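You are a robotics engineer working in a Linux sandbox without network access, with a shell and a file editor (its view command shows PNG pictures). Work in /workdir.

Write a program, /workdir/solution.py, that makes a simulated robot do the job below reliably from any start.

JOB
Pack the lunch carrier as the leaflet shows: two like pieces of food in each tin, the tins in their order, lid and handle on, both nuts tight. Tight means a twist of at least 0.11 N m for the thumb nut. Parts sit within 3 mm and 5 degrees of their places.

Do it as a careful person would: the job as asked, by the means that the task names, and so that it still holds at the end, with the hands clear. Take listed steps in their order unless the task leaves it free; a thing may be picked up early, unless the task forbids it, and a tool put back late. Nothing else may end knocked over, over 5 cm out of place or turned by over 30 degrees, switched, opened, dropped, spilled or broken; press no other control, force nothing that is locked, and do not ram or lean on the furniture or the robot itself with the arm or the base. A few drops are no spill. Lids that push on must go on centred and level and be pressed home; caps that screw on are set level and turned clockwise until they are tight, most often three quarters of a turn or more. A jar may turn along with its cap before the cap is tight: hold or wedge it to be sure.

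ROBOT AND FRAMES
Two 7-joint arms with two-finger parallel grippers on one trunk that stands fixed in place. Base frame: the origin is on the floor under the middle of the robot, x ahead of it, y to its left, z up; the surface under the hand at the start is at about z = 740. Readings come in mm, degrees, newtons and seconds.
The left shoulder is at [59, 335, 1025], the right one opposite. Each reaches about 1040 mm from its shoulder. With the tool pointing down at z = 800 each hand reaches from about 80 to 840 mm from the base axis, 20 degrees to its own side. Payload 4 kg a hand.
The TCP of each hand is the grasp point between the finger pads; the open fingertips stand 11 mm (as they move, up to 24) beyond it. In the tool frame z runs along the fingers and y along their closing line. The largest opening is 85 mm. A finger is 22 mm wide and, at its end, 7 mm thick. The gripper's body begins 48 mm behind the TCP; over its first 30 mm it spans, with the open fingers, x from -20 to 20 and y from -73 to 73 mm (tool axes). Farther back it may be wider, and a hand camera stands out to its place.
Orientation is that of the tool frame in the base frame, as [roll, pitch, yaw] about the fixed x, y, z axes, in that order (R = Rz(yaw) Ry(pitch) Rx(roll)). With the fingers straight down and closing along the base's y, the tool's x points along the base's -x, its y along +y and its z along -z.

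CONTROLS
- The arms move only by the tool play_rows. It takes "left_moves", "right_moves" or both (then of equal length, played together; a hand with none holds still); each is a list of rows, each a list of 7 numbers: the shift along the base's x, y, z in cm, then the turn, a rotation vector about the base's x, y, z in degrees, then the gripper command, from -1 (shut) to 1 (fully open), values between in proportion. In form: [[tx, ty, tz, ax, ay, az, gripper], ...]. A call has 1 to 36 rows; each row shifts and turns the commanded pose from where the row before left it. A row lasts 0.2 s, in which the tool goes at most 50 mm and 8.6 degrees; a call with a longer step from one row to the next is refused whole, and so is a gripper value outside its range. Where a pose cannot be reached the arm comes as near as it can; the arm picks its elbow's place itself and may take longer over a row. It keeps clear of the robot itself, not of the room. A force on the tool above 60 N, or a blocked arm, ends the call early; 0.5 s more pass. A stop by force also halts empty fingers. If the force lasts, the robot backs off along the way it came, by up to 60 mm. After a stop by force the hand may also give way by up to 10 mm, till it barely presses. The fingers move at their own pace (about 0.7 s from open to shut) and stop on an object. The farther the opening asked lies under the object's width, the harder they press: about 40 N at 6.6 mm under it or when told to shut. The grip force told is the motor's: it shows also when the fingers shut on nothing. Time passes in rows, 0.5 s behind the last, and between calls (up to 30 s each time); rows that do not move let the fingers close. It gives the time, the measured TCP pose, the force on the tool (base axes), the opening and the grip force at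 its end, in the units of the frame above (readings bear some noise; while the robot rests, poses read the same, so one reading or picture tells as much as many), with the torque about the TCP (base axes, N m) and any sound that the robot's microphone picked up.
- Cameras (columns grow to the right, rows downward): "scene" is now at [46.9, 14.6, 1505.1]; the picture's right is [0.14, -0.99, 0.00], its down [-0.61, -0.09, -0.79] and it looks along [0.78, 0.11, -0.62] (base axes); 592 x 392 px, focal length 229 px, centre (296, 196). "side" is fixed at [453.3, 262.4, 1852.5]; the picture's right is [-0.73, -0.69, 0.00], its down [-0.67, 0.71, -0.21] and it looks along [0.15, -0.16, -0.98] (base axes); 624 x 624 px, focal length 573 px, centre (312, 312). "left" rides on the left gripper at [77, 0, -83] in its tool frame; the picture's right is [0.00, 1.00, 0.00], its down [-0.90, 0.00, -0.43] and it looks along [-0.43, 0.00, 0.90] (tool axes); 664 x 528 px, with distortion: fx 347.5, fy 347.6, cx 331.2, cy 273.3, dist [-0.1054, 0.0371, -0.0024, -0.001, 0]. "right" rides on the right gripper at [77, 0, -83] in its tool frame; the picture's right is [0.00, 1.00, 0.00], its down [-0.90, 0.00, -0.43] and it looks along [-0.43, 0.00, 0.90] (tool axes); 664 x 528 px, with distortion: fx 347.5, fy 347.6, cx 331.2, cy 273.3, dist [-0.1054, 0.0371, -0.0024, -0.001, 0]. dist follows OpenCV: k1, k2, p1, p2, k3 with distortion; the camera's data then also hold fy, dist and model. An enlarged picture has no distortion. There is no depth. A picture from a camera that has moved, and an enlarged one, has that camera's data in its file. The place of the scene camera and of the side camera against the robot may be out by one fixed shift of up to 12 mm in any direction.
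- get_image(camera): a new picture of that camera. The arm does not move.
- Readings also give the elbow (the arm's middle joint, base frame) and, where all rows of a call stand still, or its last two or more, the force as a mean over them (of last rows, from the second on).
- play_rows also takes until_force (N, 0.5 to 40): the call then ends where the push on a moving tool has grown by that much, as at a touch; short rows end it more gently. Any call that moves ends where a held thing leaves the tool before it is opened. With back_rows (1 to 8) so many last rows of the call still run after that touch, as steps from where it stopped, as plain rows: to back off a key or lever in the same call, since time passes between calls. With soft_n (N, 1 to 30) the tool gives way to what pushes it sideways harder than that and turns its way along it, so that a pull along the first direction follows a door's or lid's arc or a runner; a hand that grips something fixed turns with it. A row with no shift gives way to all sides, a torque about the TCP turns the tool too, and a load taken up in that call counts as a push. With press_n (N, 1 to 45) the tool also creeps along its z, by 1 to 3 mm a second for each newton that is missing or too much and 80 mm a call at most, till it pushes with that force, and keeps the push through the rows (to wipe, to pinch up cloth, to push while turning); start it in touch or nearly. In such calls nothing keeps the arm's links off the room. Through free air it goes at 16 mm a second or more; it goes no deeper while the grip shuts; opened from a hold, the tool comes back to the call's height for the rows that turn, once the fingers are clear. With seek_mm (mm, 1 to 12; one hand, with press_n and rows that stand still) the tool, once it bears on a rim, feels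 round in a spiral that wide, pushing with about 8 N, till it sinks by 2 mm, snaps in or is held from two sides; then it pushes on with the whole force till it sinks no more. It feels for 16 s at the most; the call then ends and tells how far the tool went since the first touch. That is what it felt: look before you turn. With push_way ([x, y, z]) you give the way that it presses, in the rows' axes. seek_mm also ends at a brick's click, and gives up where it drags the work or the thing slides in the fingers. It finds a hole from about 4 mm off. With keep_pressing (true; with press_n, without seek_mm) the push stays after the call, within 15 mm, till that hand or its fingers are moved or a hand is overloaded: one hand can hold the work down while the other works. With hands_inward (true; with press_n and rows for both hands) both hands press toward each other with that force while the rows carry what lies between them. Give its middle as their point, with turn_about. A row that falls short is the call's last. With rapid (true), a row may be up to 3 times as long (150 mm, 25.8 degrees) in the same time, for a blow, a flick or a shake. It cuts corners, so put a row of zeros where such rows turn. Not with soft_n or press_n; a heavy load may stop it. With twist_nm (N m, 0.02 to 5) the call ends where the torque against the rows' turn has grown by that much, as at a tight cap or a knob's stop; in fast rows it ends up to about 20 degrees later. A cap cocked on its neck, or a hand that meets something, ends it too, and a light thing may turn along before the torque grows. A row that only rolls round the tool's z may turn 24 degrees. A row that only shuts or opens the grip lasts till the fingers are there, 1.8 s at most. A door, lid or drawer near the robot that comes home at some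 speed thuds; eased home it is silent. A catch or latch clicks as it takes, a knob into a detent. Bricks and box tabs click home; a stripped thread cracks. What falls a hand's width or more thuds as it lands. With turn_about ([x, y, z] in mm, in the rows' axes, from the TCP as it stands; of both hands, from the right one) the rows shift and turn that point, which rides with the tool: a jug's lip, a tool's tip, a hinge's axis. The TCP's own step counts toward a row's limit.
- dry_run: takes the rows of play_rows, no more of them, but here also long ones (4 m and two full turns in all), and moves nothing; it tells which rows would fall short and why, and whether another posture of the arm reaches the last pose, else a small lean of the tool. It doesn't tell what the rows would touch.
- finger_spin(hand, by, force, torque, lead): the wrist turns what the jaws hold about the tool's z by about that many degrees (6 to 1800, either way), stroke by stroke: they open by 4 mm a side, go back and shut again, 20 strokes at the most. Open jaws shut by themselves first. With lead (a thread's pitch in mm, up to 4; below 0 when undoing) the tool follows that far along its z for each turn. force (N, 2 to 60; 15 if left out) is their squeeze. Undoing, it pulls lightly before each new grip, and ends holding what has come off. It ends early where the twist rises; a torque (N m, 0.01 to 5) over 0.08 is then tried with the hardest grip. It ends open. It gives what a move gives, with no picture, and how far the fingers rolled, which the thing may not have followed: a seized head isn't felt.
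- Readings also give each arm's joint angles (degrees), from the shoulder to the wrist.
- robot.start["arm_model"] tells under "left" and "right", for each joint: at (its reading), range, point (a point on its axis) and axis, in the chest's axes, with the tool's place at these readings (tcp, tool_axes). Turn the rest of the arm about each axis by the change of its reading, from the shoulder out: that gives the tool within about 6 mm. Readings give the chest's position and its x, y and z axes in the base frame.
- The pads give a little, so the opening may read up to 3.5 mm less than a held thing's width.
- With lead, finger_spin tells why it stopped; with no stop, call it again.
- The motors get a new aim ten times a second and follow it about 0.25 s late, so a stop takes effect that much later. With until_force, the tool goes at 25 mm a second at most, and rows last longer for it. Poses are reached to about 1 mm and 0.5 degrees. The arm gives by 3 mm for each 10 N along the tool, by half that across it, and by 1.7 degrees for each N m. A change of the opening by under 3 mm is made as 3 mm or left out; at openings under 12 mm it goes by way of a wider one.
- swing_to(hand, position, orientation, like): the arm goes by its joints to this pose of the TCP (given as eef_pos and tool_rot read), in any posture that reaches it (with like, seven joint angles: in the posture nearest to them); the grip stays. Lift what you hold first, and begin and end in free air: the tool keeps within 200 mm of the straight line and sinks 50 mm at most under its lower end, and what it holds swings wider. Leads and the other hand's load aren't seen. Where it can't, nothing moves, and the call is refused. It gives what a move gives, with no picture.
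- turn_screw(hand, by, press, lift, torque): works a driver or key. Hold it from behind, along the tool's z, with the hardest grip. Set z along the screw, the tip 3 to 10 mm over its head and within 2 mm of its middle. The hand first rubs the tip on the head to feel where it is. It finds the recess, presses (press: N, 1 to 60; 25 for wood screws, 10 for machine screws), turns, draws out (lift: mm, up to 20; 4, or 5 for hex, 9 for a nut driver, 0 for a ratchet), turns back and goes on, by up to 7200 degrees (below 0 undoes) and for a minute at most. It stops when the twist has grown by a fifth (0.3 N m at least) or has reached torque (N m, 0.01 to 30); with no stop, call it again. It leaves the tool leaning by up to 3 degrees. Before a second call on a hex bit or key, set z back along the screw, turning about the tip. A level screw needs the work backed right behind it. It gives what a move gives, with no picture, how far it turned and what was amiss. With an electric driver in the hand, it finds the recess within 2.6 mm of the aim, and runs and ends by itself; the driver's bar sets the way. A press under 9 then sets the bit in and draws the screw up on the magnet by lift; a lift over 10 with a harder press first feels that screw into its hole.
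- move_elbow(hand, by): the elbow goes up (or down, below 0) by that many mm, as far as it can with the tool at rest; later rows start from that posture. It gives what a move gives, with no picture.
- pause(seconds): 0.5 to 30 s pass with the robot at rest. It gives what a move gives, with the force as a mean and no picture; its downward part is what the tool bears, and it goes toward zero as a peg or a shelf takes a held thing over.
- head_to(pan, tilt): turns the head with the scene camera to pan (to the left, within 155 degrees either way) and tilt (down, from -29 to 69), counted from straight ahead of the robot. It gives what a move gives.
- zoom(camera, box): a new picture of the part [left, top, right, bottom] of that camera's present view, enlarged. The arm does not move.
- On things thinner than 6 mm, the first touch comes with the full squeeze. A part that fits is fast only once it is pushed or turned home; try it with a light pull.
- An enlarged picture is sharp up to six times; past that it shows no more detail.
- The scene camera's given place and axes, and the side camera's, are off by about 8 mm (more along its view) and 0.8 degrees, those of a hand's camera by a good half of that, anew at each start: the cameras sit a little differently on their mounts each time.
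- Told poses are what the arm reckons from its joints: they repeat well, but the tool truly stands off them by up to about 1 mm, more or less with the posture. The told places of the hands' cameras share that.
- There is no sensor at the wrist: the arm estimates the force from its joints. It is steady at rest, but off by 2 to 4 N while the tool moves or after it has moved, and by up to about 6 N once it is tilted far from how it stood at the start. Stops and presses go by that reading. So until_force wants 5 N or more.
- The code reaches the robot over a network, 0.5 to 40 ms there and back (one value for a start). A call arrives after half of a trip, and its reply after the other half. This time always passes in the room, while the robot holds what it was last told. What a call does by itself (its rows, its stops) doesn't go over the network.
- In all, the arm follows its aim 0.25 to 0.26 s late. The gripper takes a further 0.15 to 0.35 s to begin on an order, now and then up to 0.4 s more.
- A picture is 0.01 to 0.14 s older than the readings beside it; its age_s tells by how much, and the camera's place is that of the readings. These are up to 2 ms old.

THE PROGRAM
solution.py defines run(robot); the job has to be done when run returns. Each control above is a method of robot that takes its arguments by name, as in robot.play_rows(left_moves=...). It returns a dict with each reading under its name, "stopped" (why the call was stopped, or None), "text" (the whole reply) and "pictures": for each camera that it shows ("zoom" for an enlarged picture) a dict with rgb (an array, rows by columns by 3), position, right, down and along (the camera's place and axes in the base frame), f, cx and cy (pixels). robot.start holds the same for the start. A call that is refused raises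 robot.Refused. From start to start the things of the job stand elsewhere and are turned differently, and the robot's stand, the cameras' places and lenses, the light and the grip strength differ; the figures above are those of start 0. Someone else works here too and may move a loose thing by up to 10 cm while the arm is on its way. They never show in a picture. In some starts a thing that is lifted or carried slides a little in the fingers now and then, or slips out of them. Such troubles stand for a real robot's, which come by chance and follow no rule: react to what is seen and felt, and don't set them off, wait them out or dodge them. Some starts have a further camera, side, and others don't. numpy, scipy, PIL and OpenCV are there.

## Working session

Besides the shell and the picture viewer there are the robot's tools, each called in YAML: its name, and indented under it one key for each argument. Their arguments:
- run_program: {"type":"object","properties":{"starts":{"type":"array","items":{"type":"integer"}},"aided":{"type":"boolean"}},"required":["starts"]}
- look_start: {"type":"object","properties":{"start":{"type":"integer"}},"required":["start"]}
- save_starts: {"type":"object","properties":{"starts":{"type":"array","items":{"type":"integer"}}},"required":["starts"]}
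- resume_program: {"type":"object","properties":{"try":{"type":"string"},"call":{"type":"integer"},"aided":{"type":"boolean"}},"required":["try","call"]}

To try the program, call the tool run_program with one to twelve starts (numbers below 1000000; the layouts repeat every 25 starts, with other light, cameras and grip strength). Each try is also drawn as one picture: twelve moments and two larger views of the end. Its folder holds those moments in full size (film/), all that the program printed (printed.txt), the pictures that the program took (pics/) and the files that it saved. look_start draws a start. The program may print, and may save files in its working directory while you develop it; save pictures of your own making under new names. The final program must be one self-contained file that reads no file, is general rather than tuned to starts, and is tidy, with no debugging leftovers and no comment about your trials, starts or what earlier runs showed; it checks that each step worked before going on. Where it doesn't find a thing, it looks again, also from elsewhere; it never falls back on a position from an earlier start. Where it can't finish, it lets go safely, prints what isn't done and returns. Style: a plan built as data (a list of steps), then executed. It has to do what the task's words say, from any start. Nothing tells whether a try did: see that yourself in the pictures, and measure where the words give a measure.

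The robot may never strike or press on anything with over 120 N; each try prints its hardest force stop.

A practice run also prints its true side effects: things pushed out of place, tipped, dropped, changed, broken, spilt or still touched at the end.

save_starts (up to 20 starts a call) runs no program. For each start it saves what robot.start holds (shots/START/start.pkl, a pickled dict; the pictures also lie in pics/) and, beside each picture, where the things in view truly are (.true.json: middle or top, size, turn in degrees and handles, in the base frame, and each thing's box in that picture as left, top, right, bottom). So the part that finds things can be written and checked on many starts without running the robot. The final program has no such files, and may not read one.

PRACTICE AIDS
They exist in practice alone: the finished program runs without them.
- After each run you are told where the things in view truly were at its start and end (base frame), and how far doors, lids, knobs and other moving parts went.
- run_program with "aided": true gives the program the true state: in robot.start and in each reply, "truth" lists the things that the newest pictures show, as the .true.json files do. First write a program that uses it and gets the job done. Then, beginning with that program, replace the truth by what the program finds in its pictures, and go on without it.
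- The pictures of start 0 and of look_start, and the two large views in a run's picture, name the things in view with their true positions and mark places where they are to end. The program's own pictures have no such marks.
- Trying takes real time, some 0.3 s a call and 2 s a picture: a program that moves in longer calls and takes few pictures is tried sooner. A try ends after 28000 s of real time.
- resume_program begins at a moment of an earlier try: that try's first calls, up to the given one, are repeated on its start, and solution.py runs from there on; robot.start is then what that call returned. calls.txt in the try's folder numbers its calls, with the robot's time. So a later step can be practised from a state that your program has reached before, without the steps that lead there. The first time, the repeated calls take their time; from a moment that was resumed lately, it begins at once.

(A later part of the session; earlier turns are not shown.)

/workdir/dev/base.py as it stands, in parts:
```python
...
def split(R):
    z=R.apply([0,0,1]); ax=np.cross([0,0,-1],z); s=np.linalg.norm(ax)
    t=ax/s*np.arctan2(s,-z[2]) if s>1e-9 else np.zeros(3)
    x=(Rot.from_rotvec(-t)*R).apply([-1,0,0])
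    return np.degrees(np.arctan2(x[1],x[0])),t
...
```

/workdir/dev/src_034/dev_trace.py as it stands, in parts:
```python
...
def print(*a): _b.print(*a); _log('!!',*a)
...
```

run_program:
  starts: [86,87,88,89,90,91,92,93,94,95,96,97]

```text
start 86: the program ran to its end; ended at 1151 s after 876 calls; force stops 0; side effects: none; picture: runs/035_start86/film.png
truly, at the start (base frame, mm): carrier frame middle [712.0, 98.0, 813.0], turned 79.0 degrees; green tin middle [566.0, 296.0, 760.0], turned -87.0 degrees; stuffed vine leaf middle [517.0, -271.0, 755.0], turned -8.0 degrees; stuffed vine leaf middle [582.0, -119.0, 755.0], turned 32.0 degrees; red tin middle [716.0, 503.0, 760.0], turned 71.0 degrees; kibbeh dome middle [512.0, -121.0, 757.0], turned -88.0 degrees; kibbeh dome middle [584.0, -194.0, 757.0], turned 72.0 degrees; yellow tin middle [779.0, 299.0, 760.0], turned -90.0 degrees; semolina biscuit middle [515.0, -196.0, 755.0], turned -48.0 degrees; semolina biscuit middle [587.0, -269.0, 755.0], turned 112.0 degrees; carrier lid middle [728.0, -139.0, 754.0], turned -91.0 degrees; carrier handle middle [745.0, -286.0, 771.0], turned -28.0 degrees; thumb nut middle [602.0, 142.0, 748.0], turned -153.0 degrees; thumb nut middle [468.0, 157.0, 748.0], turned -78.0 degrees; blue platter middle [549.0, -195.0, 746.0], turned -88.0 degrees
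truly, at the end (base frame, mm): carrier frame middle [621.0, 70.0, 813.0], turned 65.0 degrees; green tin middle [620.0, 69.0, 767.0], turned -115.0 degrees; stuffed vine leaf middle [646.0, 58.0, 762.0], turned -6.0 degrees; stuffed vine leaf middle [595.0, 83.0, 762.0], turned -39.0 degrees; red tin middle [622.0, 71.0, 807.0], turned 64.0 degrees; kibbeh dome middle [596.0, 84.0, 804.0], turned -69.0 degrees; kibbeh dome middle [647.0, 58.0, 804.0], turned 79.0 degrees; yellow tin middle [622.0, 70.0, 847.0], turned -115.0 degrees; semolina biscuit middle [596.0, 82.0, 842.0], turned -44.0 degrees; semolina biscuit middle [647.0, 58.0, 842.0], turned 116.0 degrees; carrier lid middle [623.0, 70.0, 875.0], turned -71.0 degrees; carrier handle middle [621.0, 71.0, 902.0], turned 64.0 degrees; thumb nut middle [653.0, 138.0, 883.0], turned 138.0 degrees; thumb nut middle [589.0, 2.0, 883.0], turned 13.0 degrees; blue platter middle [549.0, -195.0, 746.0], turned -88.0 degrees
The lunch carrier is packed.

start 87: the program ran to its end; ended at 1368 s after 987 calls; force stops 0; side effects: none; picture: runs/035_start87/film.png
truly, at the start (base frame, mm): carrier frame middle [674.0, 204.0, 813.0], turned -16.0 degrees; green tin middle [609.0, 394.0, 760.0], turned -92.0 degrees; stuffed vine leaf middle [603.0, -181.0, 755.0], turned -7.0 degrees; stuffed vine leaf middle [665.0, -28.0, 755.0], turned 33.0 degrees; red tin middle [777.0, 615.0, 760.0], turned -20.0 degrees; kibbeh dome middle [595.0, -31.0, 757.0], turned -87.0 degrees; kibbeh dome middle [669.0, -102.0, 757.0], turned 73.0 degrees; yellow tin middle [780.0, 391.0, 760.0], turned -90.0 degrees; semolina biscuit middle [599.0, -106.0, 755.0], turned -47.0 degrees; semolina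 biscuit middle [672.0, -177.0, 755.0], turned 113.0 degrees; carrier lid middle [825.0, 18.0, 754.0], turned -178.0 degrees; carrier handle middle [845.0, -173.0, 771.0], turned 60.0 degrees; thumb nut middle [725.0, 71.0, 748.0], turned 163.0 degrees; thumb nut middle [539.0, 248.0, 748.0], turned -44.0 degrees; blue platter middle [634.0, -104.0, 746.0], turned -87.0 degrees
truly, at the end (base frame, mm): carrier frame middle [607.0, 164.0, 813.0], turned 64.0 degrees; green tin middle [607.0, 163.0, 767.0], turned -115.0 degrees; stuffed vine leaf middle [581.0, 174.0, 762.0], turned 5.0 degrees; stuffed vine leaf middle [634.0, 150.0, 762.0], turned 38.0 degrees; red tin middle [608.0, 165.0, 807.0], turned 65.0 degrees; kibbeh dome middle [635.0, 152.0, 804.0], turned -82.0 degrees; kibbeh dome middle [582.0, 176.0, 804.0], turned 88.0 degrees; yellow tin middle [607.0, 164.0, 847.0], turned -115.0 degrees; semolina biscuit middle [634.0, 151.0, 842.0], turned -42.0 degrees; semolina biscuit middle [581.0, 175.0, 842.0], turned 114.0 degrees; carrier lid middle [606.0, 165.0, 875.0], turned -159.0 degrees; carrier handle middle [608.0, 165.0, 902.0], turned 65.0 degrees; thumb nut middle [575.0, 96.0, 883.0], turned 141.0 degrees; thumb nut middle [640.0, 231.0, 883.0], turned -85.0 degrees; blue platter middle [634.0, -104.0, 746.0], turned -87.0 degrees
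pack the kibbeh: the kibbeh does not sit right
pack the biscuit: the biscuit is not in the hand
pack the biscuit: the left arm stopped in row 1 (left hand): the held thing left the tool; the commanded pose is now the measured one
pack the handle: the handle does not go in
The lunch carrier is packed.

start 88: the program ran to its end; ended at 1189 s after 889 calls; force stops 0; side effects: none; picture: runs/035_start88/film.png
truly, at the start (base frame, mm): carrier frame middle [669.0, 133.0, 813.0], turned 12.0 degrees; green tin middle [534.0, 384.0, 760.0], turned -91.0 degrees; stuffed vine leaf middle [514.0, -208.0, 755.0], turned -16.0 degrees; stuffed vine leaf middle [598.0, -65.0, 755.0], turned 24.0 degrees; red tin middle [750.0, 567.0, 760.0], turned 63.0 degrees; kibbeh dome middle [528.0, -59.0, 757.0], turned -96.0 degrees; kibbeh dome middle [591.0, -140.0, 757.0], turned 64.0 degrees; yellow tin middle [783.0, 341.0, 760.0], turned -111.0 degrees; semolina biscuit middle [521.0, -133.0, 755.0], turned -56.0 degrees; semolina biscuit middle [583.0, -215.0, 755.0], turned 104.0 degrees; carrier lid middle [733.0, -37.0, 754.0], turned -88.0 degrees; carrier handle middle [878.0, -207.0, 771.0], turned 81.0 degrees; thumb nut middle [648.0, 369.0, 748.0], turned -90.0 degrees; thumb nut middle [477.0, 89.0, 748.0], turned 46.0 degrees; blue platter middle [556.0, -137.0, 746.0], turned -96.0 degrees
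truly, at the end (base frame, mm): carrier frame middle [596.0, 129.0, 813.0], turned 68.0 degrees; green tin middle [596.0, 130.0, 767.0], turned -112.0 degrees; stuffed vine leaf middle [623.0, 118.0, 762.0], turned 6.0 degrees; stuffed vine leaf middle [569.0, 141.0, 762.0], turned 47.0 degrees; red tin middle [596.0, 129.0, 807.0], turned 68.0 degrees; kibbeh dome middle [570.0, 141.0, 804.0], turned -72.0 degrees; kibbeh dome middle [622.0, 119.0, 804.0], turned 80.0 degrees; yellow tin middle [596.0, 129.0, 847.0], turned -113.0 degrees; semolina biscuit middle [569.0, 141.0, 842.0], turned -33.0 degrees; semolina biscuit middle [623.0, 118.0, 842.0], turned 128.0 degrees; carrier lid middle [597.0, 128.0, 875.0], turned -80.0 degrees; carrier handle middle [596.0, 129.0, 902.0], turned 67.0 degrees; thumb nut middle [624.0, 199.0, 883.0], turned 146.0 degrees; thumb nut middle [568.0, 60.0, 883.0], turned 76.0 degrees; blue platter middle [556.0, -137.0, 746.0], turned -96.0 degrees
tighten both nuts: play_rows was refused: row 1 steps farther than a row can; nothing moved
The lunch carrier is packed.

start 89: the program ran to its end; ended at 1319 s after 984 calls; force stops 0; side effects: none; picture: runs/035_start89/film.png
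truly, at the start (base frame, mm): carrier frame middle [711.0, 138.0, 813.0], turned -172.0 degrees; green tin middle [582.0, 386.0, 760.0], turned -180.0 degrees; stuffed vine leaf middle [553.0, -236.0, 755.0], turned -7.0 degrees; stuffed vine leaf middle [614.0, -82.0, 755.0], turned 33.0 degrees; red tin middle [819.0, 542.0, 760.0], turned -6.0 degrees; kibbeh dome middle [544.0, -86.0, 757.0], turned -87.0 degrees; kibbeh dome middle [619.0, -157.0, 757.0], turned 73.0 degrees; yellow tin middle [788.0, 356.0, 760.0], turned -96.0 degrees; semolina biscuit middle [549.0, -161.0, 755.0], turned -47.0 degrees; semolina biscuit middle [623.0, -232.0, 755.0], turned 113.0 degrees; carrier lid middle [771.0, -58.0, 754.0], turned 72.0 degrees; carrier handle middle [789.0, -267.0, 771.0], turned 65.0 degrees; thumb nut middle [584.0, 176.0, 748.0], turned 14.0 degrees; thumb nut middle [516.0, 23.0, 748.0], turned 31.0 degrees; blue platter middle [584.0, -159.0, 746.0], turned -87.0 degrees
truly, at the end (base frame, mm): carrier frame middle [595.0, 106.0, 813.0], turned -112.0 degrees; green tin middle [594.0, 106.0, 767.0], turned -112.0 degrees; stuffed vine leaf middle [621.0, 94.0, 762.0], turned 2.0 degrees; stuffed vine leaf middle [567.0, 116.0, 762.0], turned 41.0 degrees; red tin middle [595.0, 105.0, 807.0], turned 68.0 degrees; kibbeh dome middle [567.0, 116.0, 804.0], turned -79.0 degrees; kibbeh dome middle [621.0, 95.0, 804.0], turned 97.0 degrees; yellow tin middle [596.0, 105.0, 847.0], turned 68.0 degrees; semolina biscuit middle [570.0, 117.0, 842.0], turned -39.0 degrees; semolina biscuit middle [623.0, 95.0, 842.0], turned 46.0 degrees; carrier lid middle [597.0, 106.0, 875.0], turned 95.0 degrees; carrier handle middle [596.0, 105.0, 902.0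], turned 68.0 degrees; thumb nut middle [623.0, 175.0, 883.0], turned -111.0 degrees; thumb nut middle [567.0, 36.0, 883.0], turned 71.0 degrees; blue platter middle [584.0, -159.0, 746.0], turned -87.0 degrees
The lunch carrier is packed.

start 90: the program ran to its end; ended at 1310 s after 989 calls; force stops 0; side effects: none; picture: runs/035_start90/film.png
truly, at the start (base frame, mm): carrier frame middle [685.0, 150.0, 813.0], turned -90.0 degrees; green tin middle [535.0, 357.0, 760.0], turned -88.0 degrees; stuffed vine leaf middle [514.0, -161.0, 755.0], turned -17.0 degrees; stuffed vine leaf middle [601.0, -20.0, 755.0], turned 23.0 degrees; red tin middle [628.0, 585.0, 760.0], turned 78.0 degrees; kibbeh dome middle [531.0, -12.0, 757.0], turned -97.0 degrees; kibbeh dome middle [592.0, -95.0, 757.0], turned 63.0 degrees; yellow tin middle [751.0, 378.0, 760.0], turned -102.0 degrees; semolina biscuit middle [523.0, -86.0, 755.0], turned -57.0 degrees; semolina biscuit middle [584.0, -169.0, 755.0], turned 103.0 degrees; carrier lid middle [777.0, -71.0, 754.0], turned 94.0 degrees; carrier handle middle [731.0, -344.0, 771.0], turned 127.0 degrees; thumb nut middle [549.0, 161.0, 748.0], turned 15.0 degrees; thumb nut middle [814.0, 53.0, 748.0], turned 170.0 degrees; blue platter middle [557.0, -91.0, 746.0], turned -97.0 degrees
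truly, at the end (base frame, mm): carrier frame middle [548.0, 173.0, 813.0], turned -111.0 degrees; green tin middle [547.0, 173.0, 767.0], turned 69.0 degrees; stuffed vine leaf middle [574.0, 162.0, 762.0], turned 7.0 degrees; stuffed vine leaf middle [521.0, 184.0, 762.0], turned -29.0 degrees; red tin middle [549.0, 172.0, 807.0], turned -111.0 degrees; kibbeh dome middle [522.0, 183.0, 804.0], turned -73.0 degrees; kibbeh dome middle [576.0, 162.0, 804.0], turned 73.0 degrees; yellow tin middle [548.0, 173.0, 847.0], turned 69.0 degrees; semolina biscuit middle [521.0, 185.0, 842.0], turned -32.0 degrees; semolina biscuit middle [575.0, 164.0, 842.0], turned 126.0 degrees; carrier lid middle [548.0, 173.0, 875.0], turned 118.0 degrees; carrier handle middle [549.0, 172.0, 902.0], turned -111.0 degrees; thumb nut middle [575.0, 243.0, 883.0], turned -110.0 degrees; thumb nut middle [521.0, 103.0, 883.0], turned -174.0 degrees; blue platter middle [557.0, -91.0, 746.0], turned -97.0 degrees
The lunch carrier is packed.

start 91: the program ran to its end; ended at 1324 s after 1019 calls; force stops 0; side effects: none; picture: runs/035_start91/film.png
truly, at the start (base frame, mm): carrier frame middle [760.0, 182.0, 813.0], turned 80.0 degrees; green tin middle [593.0, 332.0, 760.0], turned -97.0 degrees; stuffed vine leaf middle [526.0, -178.0, 755.0], turned -11.0 degrees; stuffed vine leaf middle [598.0, -29.0, 755.0], turned 29.0 degrees; red tin middle [556.0, 572.0, 760.0], turned 63.0 degrees; kibbeh dome middle [528.0, -28.0, 757.0], turned -91.0 degrees; kibbeh dome middle [597.0, -104.0, 757.0], turned 69.0 degrees; yellow tin middle [794.0, 429.0, 760.0], turned -24.0 degrees; semolina biscuit middle [527.0, -103.0, 755.0], turned -51.0 degrees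; semolina biscuit middle [596.0, -179.0, 755.0], turned 109.0 degrees; carrier lid middle [723.0, -100.0, 754.0], turned 177.0 degrees; carrier handle middle [594.0, -315.0, 771.0], turned 31.0 degrees; thumb nut middle [637.0, 90.0, 748.0], turned -62.0 degrees; thumb nut middle [877.0, 181.0, 748.0], turned 91.0 degrees; blue platter middle [562.0, -103.0, 746.0], turned -91.0 degrees
truly, at the end (base frame, mm): carrier frame middle [560.0, 168.0, 813.0], turned 72.0 degrees; green tin middle [559.0, 168.0, 767.0], turned 72.0 degrees; stuffed vine leaf middle [587.0, 159.0, 762.0], turned 2.0 degrees; stuffed vine leaf middle [531.0, 176.0, 762.0], turned 56.0 degrees; red tin middle [560.0, 167.0, 807.0], turned -108.0 degrees; kibbeh dome middle [532.0, 176.0, 804.0], turned -63.0 degrees; kibbeh dome middle [588.0, 158.0, 804.0], turned 81.0 degrees; yellow tin middle [561.0, 167.0, 847.0], turned -108.0 degrees; semolina biscuit middle [532.0, 176.0, 842.0], turned -39.0 degrees; semolina biscuit middle [588.0, 159.0, 842.0], turned 137.0 degrees; carrier lid middle [561.0, 167.0, 875.0], turned -156.0 degrees; carrier handle middle [559.0, 168.0, 902.0], turned 72.0 degrees; thumb nut middle [583.0, 239.0, 883.0], turned -165.0 degrees; thumb nut middle [537.0, 96.0, 883.0], turned 100.0 degrees; blue platter middle [562.0, -103.0, 746.0], turned -91.0 degrees
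The lunch carrier is packed.

start 92: the program ran to its end; ended at 1344 s after 988 calls; force stops 0; side effects: none; picture: runs/035_start92/film.png
truly, at the start (base frame, mm): carrier frame middle [690.0, 190.0, 813.0], turned 176.0 degrees; green tin middle [611.0, 449.0, 760.0], turned -94.0 degrees; stuffed vine leaf middle [550.0, -162.0, 755.0], turned -15.0 degrees; stuffed vine leaf middle [632.0, -18.0, 755.0], turned 25.0 degrees; red tin middle [797.0, 691.0, 760.0], turned -157.0 degrees; kibbeh dome middle [562.0, -12.0, 757.0], turned -95.0 degrees; kibbeh dome middle [626.0, -93.0, 757.0], turned 65.0 degrees; yellow tin middle [825.0, 392.0, 760.0], turned -89.0 degrees; semolina biscuit middle [556.0, -87.0, 755.0], turned -55.0 degrees; semolina biscuit middle [620.0, -168.0, 755.0], turned 105.0 degrees; carrier lid middle [804.0, -8.0, 754.0], turned 9.0 degrees; carrier handle middle [675.0, -271.0, 771.0], turned 7.0 degrees; thumb nut middle [711.0, 307.0, 748.0], turned -99.0 degrees; thumb nut middle [645.0, 301.0, 748.0], turned -166.0 degrees; blue platter middle [591.0, -90.0, 746.0], turned -95.0 degrees
truly, at the end (base frame, mm): carrier frame middle [595.0, 178.0, 813.0], turned -108.0 degrees; green tin middle [595.0, 178.0, 767.0], turned -108.0 degrees; stuffed vine leaf middle [568.0, 186.0, 762.0], turned 9.0 degrees; stuffed vine leaf middle [621.0, 169.0, 762.0], turned -23.0 degrees; red tin middle [595.0, 179.0, 807.0], turned -108.0 degrees; kibbeh dome middle [623.0, 169.0, 804.0], turned -67.0 degrees; kibbeh dome middle [569.0, 188.0, 804.0], turned 76.0 degrees; yellow tin middle [596.0, 178.0, 847.0], turned -108.0 degrees; semolina biscuit middle [624.0, 169.0, 842.0], turned -27.0 degrees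; semolina biscuit middle [569.0, 188.0, 842.0], turned 134.0 degrees; carrier lid middle [597.0, 179.0, 875.0], turned 25.0 degrees; carrier handle middle [596.0, 178.0, 902.0], turned 72.0 degrees; thumb nut middle [572.0, 106.0, 883.0], turned -67.0 degrees; thumb nut middle [619.0, 249.0, 883.0], turned 124.0 degrees; blue platter middle [591.0, -90.0, 746.0], turned -95.0 degrees
pack the yellow tin: the left arm stopped in row 9 (left hand): the held thing left the tool; the commanded pose is now the measured one
The lunch carrier is packed.

start 93: the program ran to its end; ended at 1332 s after 996 calls; force stops 0; side effects: none; picture: runs/035_start93/film.png
truly, at the start (base frame, mm): carrier frame middle [695.0, 33.0, 813.0], turned -78.0 degrees; green tin middle [591.0, 265.0, 760.0], turned -90.0 degrees; stuffed vine leaf middle [591.0, -330.0, 755.0], turned 0.0 degrees; stuffed vine leaf middle [633.0, -170.0, 755.0], turned 40.0 degrees; red tin middle [658.0, 490.0, 760.0], turned 70.0 degrees; kibbeh dome middle [564.0, -183.0, 757.0], turned -80.0 degrees; kibbeh dome middle [646.0, -244.0, 757.0], turned 80.0 degrees; yellow tin middle [841.0, 279.0, 760.0], turned -85.0 degrees; semolina biscuit middle [577.0, -257.0, 755.0], turned -40.0 degrees; semolina biscuit middle [660.0, -318.0, 755.0], turned 120.0 degrees; carrier lid middle [887.0, -41.0, 754.0], turned -88.0 degrees; carrier handle middle [889.0, -325.0, 771.0], turned -25.0 degrees; thumb nut middle [538.0, 63.0, 748.0], turned 99.0 degrees; thumb nut middle [537.0, 137.0, 748.0], turned -74.0 degrees; blue platter middle [612.0, -250.0, 746.0], turned -80.0 degrees
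truly, at the end (base frame, mm): carrier frame middle [633.0, 32.0, 813.0], turned -119.0 degrees; green tin middle [632.0, 32.0, 767.0], turned -119.0 degrees; stuffed vine leaf middle [657.0, 18.0, 762.0], turned 1.0 degrees; stuffed vine leaf middle [607.0, 46.0, 762.0], turned 42.0 degrees; red tin middle [633.0, 33.0, 807.0], turned 61.0 degrees; kibbeh dome middle [608.0, 48.0, 804.0], turned -86.0 degrees; kibbeh dome middle [659.0, 19.0, 804.0], turned 63.0 degrees; yellow tin middle [633.0, 33.0, 847.0], turned -119.0 degrees; semolina biscuit middle [607.0, 47.0, 842.0], turned -83.0 degrees; semolina biscuit middle [658.0, 19.0, 842.0], turned 120.0 degrees; carrier lid middle [633.0, 33.0, 875.0], turned -71.0 degrees; carrier handle middle [632.0, 33.0, 902.0], turned 61.0 degrees; thumb nut middle [596.0, -33.0, 883.0], turned 123.0 degrees; thumb nut middle [669.0, 98.0, 883.0], turned -86.0 degrees; blue platter middle [612.0, -250.0, 746.0], turned -80.0 degrees
pack the vine leaf: the right arm stopped in row 1 (right hand): the held thing left the tool; the commanded pose is now the measured one
The lunch carrier is packed.

start 94: the program ran to its end; ended at 1458 s after 1069 calls; force stops 0; side effects: none; picture: runs/035_start94/film.png
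truly, at the start (base frame, mm): carrier frame middle [712.0, 221.0, 813.0], turned 177.0 degrees; green tin middle [540.0, 354.0, 760.0], turned -88.0 degrees; stuffed vine leaf middle [519.0, -84.0, 755.0], turned -8.0 degrees; stuffed vine leaf middle [583.0, 69.0, 755.0], turned 32.0 degrees; red tin middle [668.0, 656.0, 760.0], turned -104.0 degrees; kibbeh dome middle [513.0, 66.0, 757.0], turned -88.0 degrees; kibbeh dome middle [586.0, -6.0, 757.0], turned 72.0 degrees; yellow tin middle [784.0, 397.0, 760.0], turned -100.0 degrees; semolina biscuit middle [516.0, -9.0, 755.0], turned -48.0 degrees; semolina biscuit middle [589.0, -81.0, 755.0], turned 112.0 degrees; carrier lid middle [753.0, -14.0, 754.0], turned -87.0 degrees; carrier handle middle [750.0, -209.0, 771.0], turned 53.0 degrees; thumb nut middle [592.0, 205.0, 748.0], turned -14.0 degrees; thumb nut middle [661.0, 376.0, 748.0], turned 29.0 degrees; blue platter middle [551.0, -8.0, 746.0], turned -88.0 degrees
truly, at the end (base frame, mm): carrier frame middle [548.0, 259.0, 813.0], turned -103.0 degrees; green tin middle [548.0, 260.0, 767.0], turned -103.0 degrees; stuffed vine leaf middle [521.0, 266.0, 762.0], turned -64.0 degrees; stuffed vine leaf middle [577.0, 253.0, 762.0], turned 49.0 degrees; red tin middle [548.0, 259.0, 807.0], turned -103.0 degrees; kibbeh dome middle [574.0, 251.0, 804.0], turned -147.0 degrees; kibbeh dome middle [520.0, 265.0, 804.0], turned 88.0 degrees; yellow tin middle [548.0, 259.0, 847.0], turned -104.0 degrees; semolina biscuit middle [576.0, 250.0, 842.0], turned -31.0 degrees; semolina biscuit middle [520.0, 264.0, 842.0], turned 129.0 degrees; carrier lid middle [548.0, 260.0, 875.0], turned -73.0 degrees; carrier handle middle [549.0, 258.0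, 902.0], turned 76.0 degrees; thumb nut middle [565.0, 332.0, 883.0], turned -170.0 degrees; thumb nut middle [531.0, 186.0, 883.0], turned 85.0 degrees
pack the handle: the handle does not go in
The lunch carrier is packed.

start 95: the program ran to its end; ended at 1529 s after 1074 calls; force stops 0; side effects: none; picture: runs/035_start95/film.png
truly, at the start (base frame, mm): carrier frame middle [565.0, 177.0, 813.0], turned -153.0 degrees; green tin middle [521.0, 417.0, 760.0], turned 69.0 degrees; stuffed vine leaf middle [530.0, -227.0, 755.0], turned -7.0 degrees; stuffed vine leaf middle [590.0, -74.0, 755.0], turned 33.0 degrees; red tin middle [802.0, 617.0, 760.0], turned -29.0 degrees; kibbeh dome middle [521.0, -78.0, 757.0], turned -87.0 degrees; kibbeh dome middle [595.0, -148.0, 757.0], turned 73.0 degrees; yellow tin middle [737.0, 433.0, 760.0], turned 9.0 degrees; semolina biscuit middle [525.0, -153.0, 755.0], turned -47.0 degrees; semolina biscuit middle [599.0, -223.0, 755.0], turned 113.0 degrees; carrier lid middle [764.0, 45.0, 754.0], turned -102.0 degrees; carrier handle middle [808.0, -207.0, 771.0], turned 13.0 degrees; thumb nut middle [737.0, 227.0, 748.0], turned 30.0 degrees; thumb nut middle [707.0, 315.0, 748.0], turned -36.0 degrees; blue platter middle [560.0, -151.0, 746.0], turned -87.0 degrees
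truly, at the end (base frame, mm): carrier frame middle [543.0, 150.0, 813.0], turned -114.0 degrees; green tin middle [542.0, 150.0, 767.0], turned 66.0 degrees; stuffed vine leaf middle [569.0, 137.0, 762.0], turned 1.0 degrees; stuffed vine leaf middle [516.0, 162.0, 762.0], turned 39.0 degrees; red tin middle [543.0, 151.0, 807.0], turned 66.0 degrees; kibbeh dome middle [515.0, 162.0, 804.0], turned -81.0 degrees; kibbeh dome middle [570.0, 139.0, 804.0], turned 85.0 degrees; yellow tin middle [543.0, 150.0, 847.0], turned 66.0 degrees; semolina biscuit middle [517.0, 161.0, 842.0], turned -87.0 degrees; semolina biscuit middle [569.0, 137.0, 842.0], turned 44.0 degrees; carrier lid middle [542.0, 150.0, 875.0], turned -98.0 degrees; carrier handle middle [543.0, 150.0, 902.0], turned 67.0 degrees; thumb nut middle [513.0, 82.0, 883.0], turned 50.0 degrees; thumb nut middle [573.0, 219.0, 883.0], turned -129.0 degrees; blue platter middle [560.0, -151.0, 746.0], turned -87.0 degrees
pack the biscuit: the left arm stopped in row 7 (left hand): the held thing left the tool; the commanded pose is now the measured one
pack the nut: the left arm stopped in row 5 (left hand): the held thing left the tool; the commanded pose is now the measured one
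pack the nut: the left arm fell short
pack the nut: the left arm fell short
pack the nut: the left arm fell short
pack the nut: the left arm fell short
pack the nut: the left arm fell short
The lunch carrier is packed.

start 96: the program ran to its end; ended at 1109 s after 863 calls; force stops 0; side effects: none; picture: runs/035_start96/film.png
truly, at the start (base frame, mm): carrier frame middle [699.0, 155.0, 813.0], turned 5.0 degrees; green tin middle [595.0, 334.0, 760.0], turned -96.0 degrees; stuffed vine leaf middle [549.0, -234.0, 755.0], turned -12.0 degrees; stuffed vine leaf middle [624.0, -86.0, 755.0], turned 28.0 degrees; red tin middle [656.0, 607.0, 760.0], turned 76.0 degrees; kibbeh dome middle [554.0, -84.0, 757.0], turned -92.0 degrees; kibbeh dome middle [622.0, -161.0, 757.0], turned 68.0 degrees; yellow tin middle [873.0, 468.0, 760.0], turned 11.0 degrees; semolina biscuit middle [552.0, -159.0, 755.0], turned -52.0 degrees; semolina biscuit middle [619.0, -236.0, 755.0], turned 108.0 degrees; carrier lid middle [873.0, -16.0, 754.0], turned 92.0 degrees; carrier handle middle [816.0, -245.0, 771.0], turned -39.0 degrees; thumb nut middle [763.0, 291.0, 748.0], turned 132.0 degrees; thumb nut middle [829.0, 304.0, 748.0], turned -175.0 degrees; blue platter middle [587.0, -160.0, 746.0], turned -92.0 degrees
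truly, at the end (base frame, mm): carrier frame middle [595.0, 105.0, 813.0], turned 67.0 degrees; green tin middle [594.0, 106.0, 767.0], turned -113.0 degrees; stuffed vine leaf middle [621.0, 95.0, 762.0], turned -5.0 degrees; stuffed vine leaf middle [569.0, 116.0, 762.0], turned 53.0 degrees; red tin middle [595.0, 106.0, 807.0], turned 67.0 degrees; kibbeh dome middle [568.0, 117.0, 804.0], turned -142.0 degrees; kibbeh dome middle [622.0, 94.0, 804.0], turned 80.0 degrees; yellow tin middle [596.0, 105.0, 847.0], turned -113.0 degrees; semolina biscuit middle [570.0, 116.0, 842.0], turned -45.0 degrees; semolina biscuit middle [622.0, 93.0, 842.0], turned 130.0 degrees; carrier lid middle [596.0, 105.0, 875.0], turned 113.0 degrees; carrier handle middle [595.0, 106.0, 902.0], turned 67.0 degrees; thumb nut middle [624.0, 175.0, 883.0], turned -8.0 degrees; thumb nut middle [566.0, 36.0, 883.0], turned -156.0 degrees; blue platter middle [587.0, -160.0, 746.0], turned -92.0 degrees
pack the kibbeh: the kibbeh does not sit right
The lunch carrier is packed.

start 97: the program ran to its end; ended at 1267 s after 951 calls; force stops 0; side effects: none; picture: runs/035_start97/film.png
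truly, at the start (base frame, mm): carrier frame middle [758.0, 146.0, 813.0], turned -46.0 degrees; green tin middle [531.0, 307.0, 760.0], turned 84.0 degrees; stuffed vine leaf middle [510.0, -188.0, 755.0], turned -19.0 degrees; stuffed vine leaf middle [602.0, -50.0, 755.0], turned 21.0 degrees; red tin middle [750.0, 609.0, 760.0], turned 95.0 degrees; kibbeh dome middle [533.0, -40.0, 757.0], turned -99.0 degrees; kibbeh dome middle [591.0, -124.0, 757.0], turned 61.0 degrees; yellow tin middle [766.0, 377.0, 760.0], turned -1.0 degrees; semolina biscuit middle [521.0, -114.0, 755.0], turned -59.0 degrees; semolina biscuit middle [579.0, -199.0, 755.0], turned 101.0 degrees; carrier lid middle [747.0, -71.0, 754.0], turned -80.0 degrees; carrier handle middle [719.0, -257.0, 771.0], turned 79.0 degrees; thumb nut middle [582.0, 179.0, 748.0], turned 64.0 degrees; thumb nut middle [556.0, 79.0, 748.0], turned 2.0 degrees; blue platter middle [556.0, -119.0, 746.0], turned -99.0 degrees
truly, at the end (base frame, mm): carrier frame middle [551.0, 153.0, 813.0], turned -106.0 degrees; green tin middle [550.0, 153.0, 767.0], turned -106.0 degrees; stuffed vine leaf middle [579.0, 145.0, 762.0], turned 12.0 degrees; stuffed vine leaf middle [523.0, 161.0, 762.0], turned 97.0 degrees; red tin middle [551.0, 153.0, 807.0], turned -106.0 degrees; kibbeh dome middle [524.0, 162.0, 804.0], turned -70.0 degrees; kibbeh dome middle [579.0, 145.0, 804.0], turned 95.0 degrees; yellow tin middle [551.0, 153.0, 847.0], turned -106.0 degrees; semolina biscuit middle [523.0, 161.0, 842.0], turned -29.0 degrees; semolina biscuit middle [579.0, 146.0, 842.0], turned 130.0 degrees; carrier lid middle [551.0, 153.0, 875.0], turned -51.0 degrees; carrier handle middle [552.0, 154.0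, 902.0], turned 75.0 degrees; thumb nut middle [531.0, 81.0, 883.0], turned 97.0 degrees; thumb nut middle [571.0, 226.0, 883.0], turned -88.0 degrees; blue platter middle [556.0, -119.0, 746.0], turned -99.0 degrees
The lunch carrier is packed.
```

```bash
cd /workdir && cp solution.py dev/solution_035.py && cp -r src dev/src_035 && ls runs/035_start95 && head -5 runs/035_start95/calls.txt | cut -c1-250 && tail -5 runs/035_start95/calls.txt | cut -c1-250
```

```text
calls.txt
film
film.png
pics
printed.txt
solution.py
1 1.0 s play_rows
2 7.9 s swing_to
3 8.9 s play_rows
4 16.3 s swing_to
5 18.1 s play_rows
1070 1521.7 s play_rows
1071 1521.7 s get_image
1072 1523.8 s play_rows
1073 1523.8 s get_image
1074 1529.0 s play_rows
```

View /workdir/runs/035_start95/film.png

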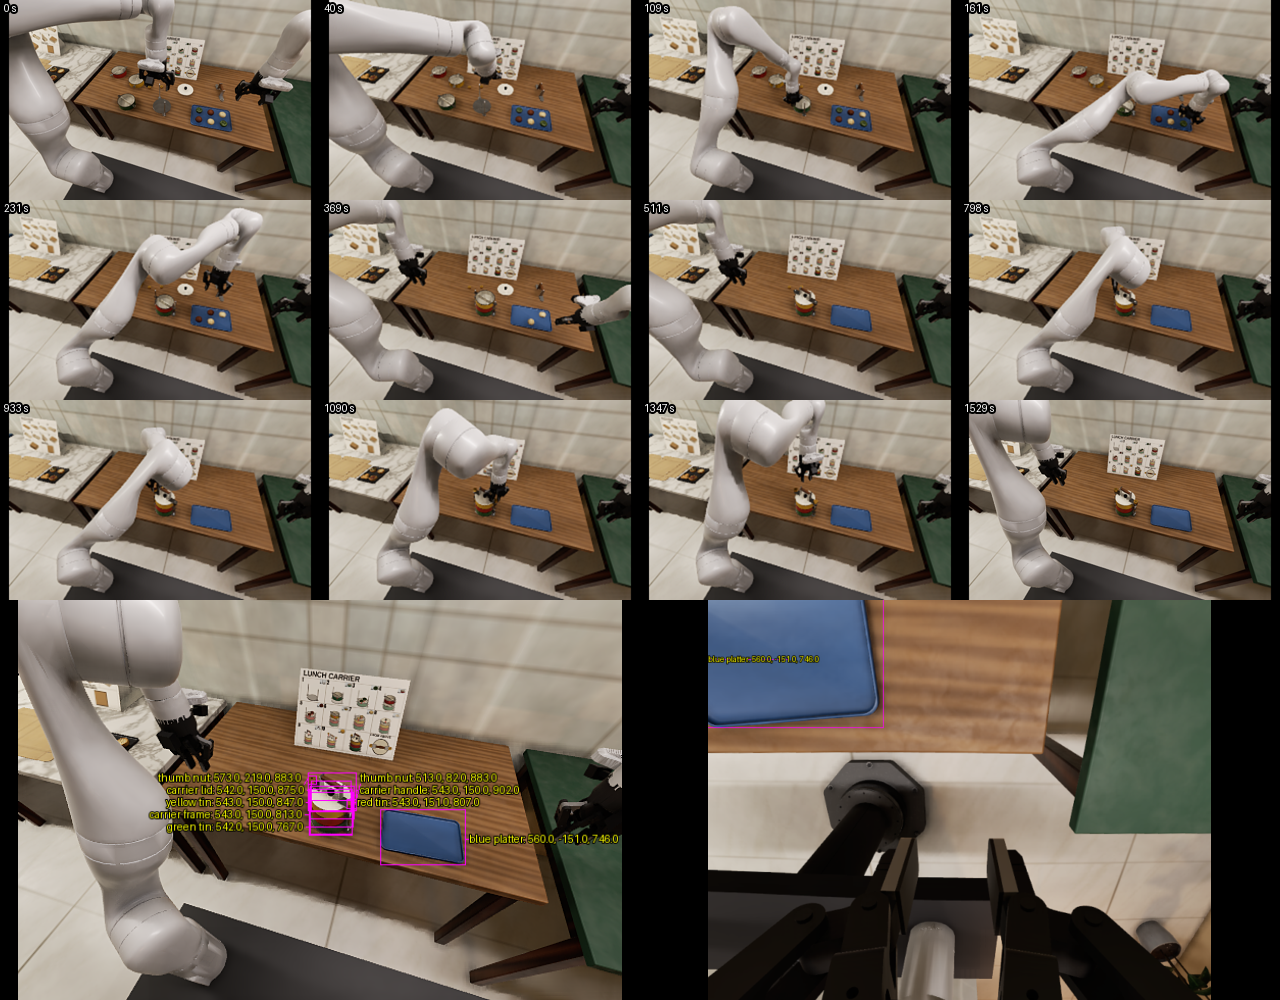

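```bash
cd /workdir && cat > dev/endcheck.py <<'EOF'
"""end truth typed in: start | frame x y yaw | green x y yaw | vine x y | vine x y | red x y yaw | kib | kib | yellow x y yaw | bis | bis | lid x y | handle x y yaw | nut | nut"""
import numpy as np,sys
def check(line):
    p=[list(map(float,s.split())) for s in line.split('|')]; st=int(p[0][0]); fx,fy,fa=p[1]; a=np.radians(fa)
    R=np.array([[np.cos(a),np.sin(a)],[-np.sin(a),np.cos(a)]]); names='green v v red k k yellow b b lid handle n n'.split(); out=[]; worst=0; wa=0
    for n,q in zip(names,p[2:]):
        l=R@(np.array(q[:2])-(fx,fy)); seats={'v':[(0,29),(0,-29)],'k':[(0,29),(0,-29)],'b':[(0,29),(0,-29)],'n':[(75,0),(-75,0)]}.get(n,[(0,0)])
        e=min(np.hypot(*(l-s)) for s in seats); worst=max(worst,e); out.append(f'{n[0]}{e:.1f}')
        if len(q)>2: wa=max(wa,abs((q[2]-fa+90)%180-90))
    print(st,' '.join(out),'| worst',round(worst,1),'mm',wa,'deg')
for line in sys.stdin:
    if line.strip(): check(line)
EOF
python3 dev/endcheck.py <<'EOF'
86|621 70 65|620 69 -115|646 58|595 83|622 71 64|596 84|647 58|622 70 -115|596 82|647 58|623 70|621 71 64|653 138|589 2
87|607 164 64|607 163 -115|581 174|634 150|608 165 65|635 152|582 176|607 164 -115|634 151|581 175|606 165|608 165 65|575 96|640 231
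88|596 129 68|596 130 -112|623 118|569 141|596 129 68|570 141|622 119|596 129 -113|569 141|623 118|597 128|596 129 67|624 199|568 60
89|595 106 -112|594 106 -112|621 94|567 116|595 105 68|567 116|621 95|596 105 68|570 117|623 95|597 106|596 105 68|623 175|567 36
90|548 173 -111|547 173 69|574 162|521 184|549 172 -111|522 183|576 162|548 173 69|521 185|575 164|548 173|549 172 -111|575 243|521 103
91|560 168 72|559 168 72|587 159|531 176|560 167 -108|532 176|588 158|561 167 -108|532 176|588 159|561 167|559 168 72|583 239|537 96
92|595 178 -108|595 178 -108|568 186|621 169|595 179 -108|623 169|569 188|596 178 -108|624 169|569 188|597 179|596 178 72|572 106|619 249
93|633 32 -119|632 32 -119|657 18|607 46|633 33 61|608 48|659 19|633 33 -119|607 47|658 19|633 33|632 33 61|596 -33|669 98
94|548 259 -103|548 260 -103|521 266|577 253|548 259 -103|574 251|520 265|548 259 -104|576 250|520 264|548 260|549 258 76|565 332|531 186
95|543 150 -114|542 150 66|569 137|516 162|543 151 66|515 162|570 139|543 150 66|517 161|569 137|542 150|543 150 67|513 82|573 219
96|595 105 67|594 106 -113|621 95|569 116|595 106 67|568 117|622 94|596 105 -113|570 116|622 93|596 105|595 106 67|624 175|566 36
97|551 153 -106|550 153 -106|579 145|523 161|551 153 -106|524 162|579 145|551 153 -106|523 161|579 146|551 153|552 154 75|531 81|571 226
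EOF
awk '{print $1,$2,$4}' runs/035_start95/calls.txt | awk '$2>511 && $2<830' | awk '{printf "%s:%s:%s ", $1,$2,substr($3,1,1)}'; echo; ls runs/035_start95/pics | head -8; ls runs/035_start95/pics | wc -l
```

```text
86 g1.4 v1.3 v0.8 r1.4 k2.2 k0.4 y1.0 b1.3 b0.4 l2.0 h1.0 n0.3 n0.3 | worst 2.2 mm 1.0 deg
87 g1.0 v2.7 v1.6 r1.4 k2.1 k1.3 y0.0 b1.0 b1.7 l1.4 h1.4 n1.1 n0.4 | worst 2.7 mm 1.0 deg
88 g1.0 v0.2 v1.1 r0.0 k1.4 k1.2 y0.0 b1.1 b0.2 l1.4 h0.0 n0.5 n0.5 | worst 1.4 mm 1.0 deg
89 g1.0 v1.4 v1.4 r1.0 k1.4 k0.9 y1.4 b1.9 b1.1 l2.0 h1.4 n0.5 n0.5 | worst 2.0 mm 0 deg
90 g1.0 v1.2 v0.6 r1.4 k1.1 k1.1 y0.0 b1.6 b1.4 l0.0 h1.4 n0.1 n0.1 | worst 1.6 mm 0 deg
91 g1.0 v0.6 v1.7 r1.0 k1.0 k1.1 y1.4 b1.0 b0.4 l1.4 h1.0 n0.4 n0.7 | worst 1.7 mm 0 deg
92 g0.0 v1.1 v1.6 r1.0 k0.4 k1.9 y1.0 b1.4 b1.9 l2.2 h1.0 n0.7 n0.9 | worst 2.2 mm 0 deg
93 g1.0 v1.4 v0.6 r1.0 k2.0 k1.2 y1.0 b1.1 b1.1 l1.0 h1.4 n0.9 n0.5 | worst 2.0 mm 0 deg
94 g1.0 v1.3 v0.9 r0.0 k2.7 k0.6 y0.0 b2.5 b1.5 l1.0 h1.4 n0.2 n0.2 | worst 2.7 mm 1.0 deg
95 g1.0 v1.3 v0.5 r1.0 k1.5 k0.9 y0.0 b0.9 b1.3 l1.0 h0.0 n0.7 n0.7 | worst 1.5 mm 1.0 deg
96 g1.4 v1.5 v0.8 r1.0 k0.7 k0.5 y1.0 b1.7 b0.7 l1.0 h1.0 n1.0 n0.3 | worst 1.7 mm 0 deg
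97 g1.0 v0.1 v0.1 r0.0 k1.3 k0.1 y0.0 b0.1 b1.0 l0.0 h1.4 n0.7 n1.1 | worst 1.4 mm 1.0 deg
352:511.2:p 353:514.0:p 354:514.0:g 355:517.0:p 356:517.0:g 357:520.0:p 358:521.8:p 359:522.5:p 360:523.2:p 361:524.0:p 362:525.3:p 363:525.3:g 364:526.9:p 365:528.0:p 366:528.0:g 367:529.2:p 368:531.2:s 369:534.1:p 370:534.1:g 371:536.7:p 372:536.7:g 373:539.2:p 374:539.3:g 375:541.8:p 376:541.9:g 377:546.6:p 378:546.6:g 379:549.0:p 380:549.0:g 381:551.3:p 382:551.4:g 383:553.7:p 384:553.8:g 385:570.0:p 386:571.9:s 387:576.8:p 388:579.4:p 389:581.2:p 390:581.9:p 391:582.6:p 392:583.4:p 393:589.0:p 394:590.7:p 395:591.8:p 396:593.2:p 397:596.2:p 398:596.9:p 399:597.7:p 400:598.4:p 401:599.1:p 402:599.9:p 403:600.6:p 404:601.3:p 405:602.0:p 406:602.8:p 407:603.7:p 408:607.8:s 409:610.7:p 410:610.7:g 411:613.1:p 412:613.1:g 413:615.5:p 414:615.5:g 415:617.8:p 416:617.9:g 417:623.1:p 418:623.2:g 419:625.6:p 420:625.7:g 421:628.0:p 422:628.1:g 423:631.1:p 424:631.1:g 425:647.1:p 426:649.1:s 427:652.1:p 428:658.4:p 429:661.1:p 430:663.1:p 431:663.9:p 432:664.6:p 433:665.3:p 434:673.0:p 435:674.2:p 436:675.5:p 437:678.0:p 438:681.9:s 439:684.2:p 440:684.3:g 441:686.8:p 442:686.9:g 443:689.4:p 444:689.4:g 445:692.0:p 446:692.0:g 447:697.5:p 448:697.5:g 449:699.7:p 450:699.7:g 451:701.9:p 452:701.9:g 453:704.0:p 454:704.0:g 455:707.7:p 456:709.6:p 457:709.7:g 458:712.6:p 459:712.6:g 460:715.6:p 461:717.6:p 462:718.4:p 463:719.1:p 464:719.8:p 465:721.2:p 466:721.2:g 467:725.7:p 468:725.8:g 469:728.3:p 470:728.3:g 471:729.5:p 472:732.2:p 473:733.1:p 474:733.1:g 475:734.1:p 476:736.8:p 477:736.8:g 478:738.2:p 479:739.3:p 480:739.3:g 481:741.5:p 482:741.5:g 483:745.9:p 484:752.0:p 485:752.0:g 486:754.3:p 487:754.3:g 488:756.1:p 489:756.1:g 490:758.3:p 491:759.3:p 492:761.1:p 493:762.8:p 494:764.2:p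 495:764.2:g 496:765.9:p 497:766.0:g 498:767.9:p 499:769.7:p 500:771.0:p 501:771.1:g 502:773.1:p 503:773.1:g 504:774.2:p 505:776.0:p 506:778.5:p 507:779.8:p 508:779.9:g 509:781.9:p 510:781.9:g 511:782.9:p 512:784.8:p 513:787.3:p 514:788.6:p 515:788.6:g 516:790.6:p 517:790.7:g 518:791.7:p 519:793.5:p 520:795.3:p 521:796.7:p 522:796.7:g 523:798.4:p 524:798.4:g 525:799.9:p 526:801.6:p 527:803.0:p 528:803.0:g 529:805.1:p 530:805.1:g 531:807.2:p 532:809.5:p 533:811.1:p 534:811.1:g 535:813.2:p 536:813.2:g 537:814.2:p 538:816.1:p 539:818.6:p 540:820.7:p 541:820.7:g 542:822.4:p 543:822.5:g 544:824.4:p 545:826.4:p 546:827.5:p 547:827.5:g 548:829.6:p 549:829.6:g 
000_left.json
000_left.png
000_right.json
000_right.png
000_scene.json
000_scene.png
000_side.json
000_side.png
602
```

```bash
cd /workdir && grep -n swing runs/035_start95/calls.txt | cut -d: -f2 | tr '\n' ';'; echo; cat runs/035_start95/pics/$(ls runs/035_start95/pics | grep json | tail -1) | tr -d ' \n' | cut -c1-600; echo; ls runs/035_start95/pics | grep png | sed -n '5,12p' | tr '\n' ' '; awk '{print $1,$2,$4}' runs/035_start95/calls.txt | awk '$1>560 && $1<900' | awk '{printf "%s:%d%s ", $1,$2,substr($3,1,1)}'; echo; grep -iv "play_rows$\|get_image$\|swing_to$" runs/035_start88/calls.txt | head; grep swing runs/035_start88/calls.txt | tr '\n' ';'
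```

```text
2 7.9 s swing_to;4 16.3 s swing_to;235 348.4 s swing_to;368 531.2 s swing_to;386 571.9 s swing_to;408 607.8 s swing_to;426 649.1 s swing_to;438 681.9 s swing_to;
{"position":[490.8,157.5,1015.1],"right":[0.9538,0.3006,0.0051],"down":[0.2688,-0.8605,0.4329],"along":[0.1345,-0.4115,-0.9014],"f":347.5,"cx":331.2,"cy":273.3,"fy":347.6,"dist":[-0.1054,0.0371,-0.0024,-0.001,0],"model":"radial","age_s":0.018}

008_right.png 010_right.png 013_right.png 015_right.png 019_left.png 021_left.png 024_left.png 026_left.png 561:844p 562:844g 563:846p 564:849p 565:850p 566:850g 567:852p 568:852g 569:854p 570:857p 571:858p 572:858g 573:860p 574:860g 575:861p 576:863p 577:865p 578:866p 579:866g 580:868p 581:868g 582:869p 583:871p 584:872p 585:872g 586:874p 587:874g 588:875p 589:877p 590:879p 591:880p 592:880g 593:882p 594:882g 595:884p 596:886p 597:887p 598:887g 599:889p 600:889g 601:891p 602:892p 603:894p 604:895p 605:896p 606:898p 607:899p 608:901p 609:902p 610:903p 611:904g 612:905p 613:905g 614:906p 615:908p 616:910p 617:911p 618:912p 619:914p 620:915p 621:917p 622:918p 623:920p 624:920g 625:922p 626:922g 627:923p 628:925p 629:926p 630:927p 631:929p 632:930p 633:931p 634:933p 635:934p 636:935p 637:935g 638:937p 639:937g 640:939p 641:941p 642:942p 643:943p 644:945p 645:946p 646:947p 647:949p 648:950p 649:950g 650:952p 651:952g 652:953p 653:955p 654:957p 655:958p 656:959p 657:961p 658:962p 659:963p 660:965p 661:966p 662:966g 663:968p 664:968g 665:970p 666:972p 667:973p 668:975p 669:976p 670:978p 671:979p 672:980p 673:982p 674:982g 675:984p 676:984g 677:985p 678:987p 679:988p 680:990p 681:991p 682:993p 683:994p 684:995p 685:997p 686:999p 687:999g 688:1001p 689:1001g 690:1003p 691:1006p 692:1006g 693:1009p 694:1009g 695:1012p 696:1014p 697:1015p 698:1015p 699:1016p 700:1017p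 701:1017g 702:1022p 703:1022g 704:1024p 705:1024g 706:1025p 707:1027p 708:1028p 709:1028g 710:1029p 711:1032p 712:1032g 713:1033p 714:1034p 715:1034g 716:1036p 717:1037g 718:1039p 719:1039g 720:1041p 721:1041g 722:1044p 723:1044g 724:1046p 725:1047p 726:1049p 727:1050p 728:1052p 729:1052g 730:1054p 731:1054g 732:1055p 733:1057p 734:1059p 735:1060p 736:1060g 737:1062p 738:1062g 739:1064p 740:1066p 741:1067p 742:1067g 743:1069p 744:1069g 745:1070p 746:1072p 747:1074p 748:1076p 749:1076g 750:1078p 751:1078g 752:1079p 753:1081p 754:1083p 755:1084p 756:1084g 757:1086p 758:1086g 759:1088p 760:1090p 761:1091p 762:1091g 763:1093p 764:1093g 765:1094p 766:1096p 767:1098p 768:1100p 769:1100g 770:1102p 771:1102g 772:1104p 773:1105p 774:1107p 775:1107g 776:1109p 777:1109g 778:1111p 779:1113p 780:1114p 781:1114g 782:1116p 783:1116g 784:1117p 785:1119p 786:1121p 787:1122p 788:1122g 789:1124p 790:1124g 791:1125p 792:1127p 793:1129p 794:1132p 795:1132g 796:1134p 797:1134g 798:1136p 799:1137p 800:1139p 801:1139g 802:1141p 803:1141g 804:1143p 805:1145p 806:1146p 807:1146g 808:1148p 809:1148g 810:1150p 811:1153p 812:1155p 813:1155g 814:1156p 815:1156g 816:1158p 817:1159p 818:1161p 819:1163p 820:1163g 821:1165p 822:1165g 823:1167p 824:1168p 825:1170p 826:1170g 827:1172p 828:1172g 829:1174p 830:1176p 831:1178p 832:1178g 833:1180p 834:1180g 835:1182p 836:1184p 837:1185p 838:1186p 839:1187p 840:1189p 841:1190p 842:1191p 843:1193p 844:1193g 845:1195p 846:1195g 847:1196p 848:1198p 849:1199p 850:1200p 851:1202p 852:1203p 853:1204p 854:1206p 855:1207p 856:1208p 857:1208g 858:1211p 859:1211g 860:1213p 861:1214p 862:1215p 863:1217p 864:1218p 865:1220p 866:1221p 867:1222p 868:1224p 869:1224g 870:1226p 871:1226g 872:1228p 873:1229p 874:1231p 875:1232p 876:1234p 877:1236p 878:1237p 879:1238p 880:1240p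 881:1240g 882:1242p 883:1242g 884:1243p 885:1245p 886:1247p 887:1249p 888:1250p 889:1251p 890:1253p 891:1254p 892:1255p 893:1257p 894:1257g 895:1259p 896:1259g 897:1260p 898:1262p 899:1263p 
2 7.8 s swing_to;4 16.1 s swing_to;818 1081.9 s swing_to;
```

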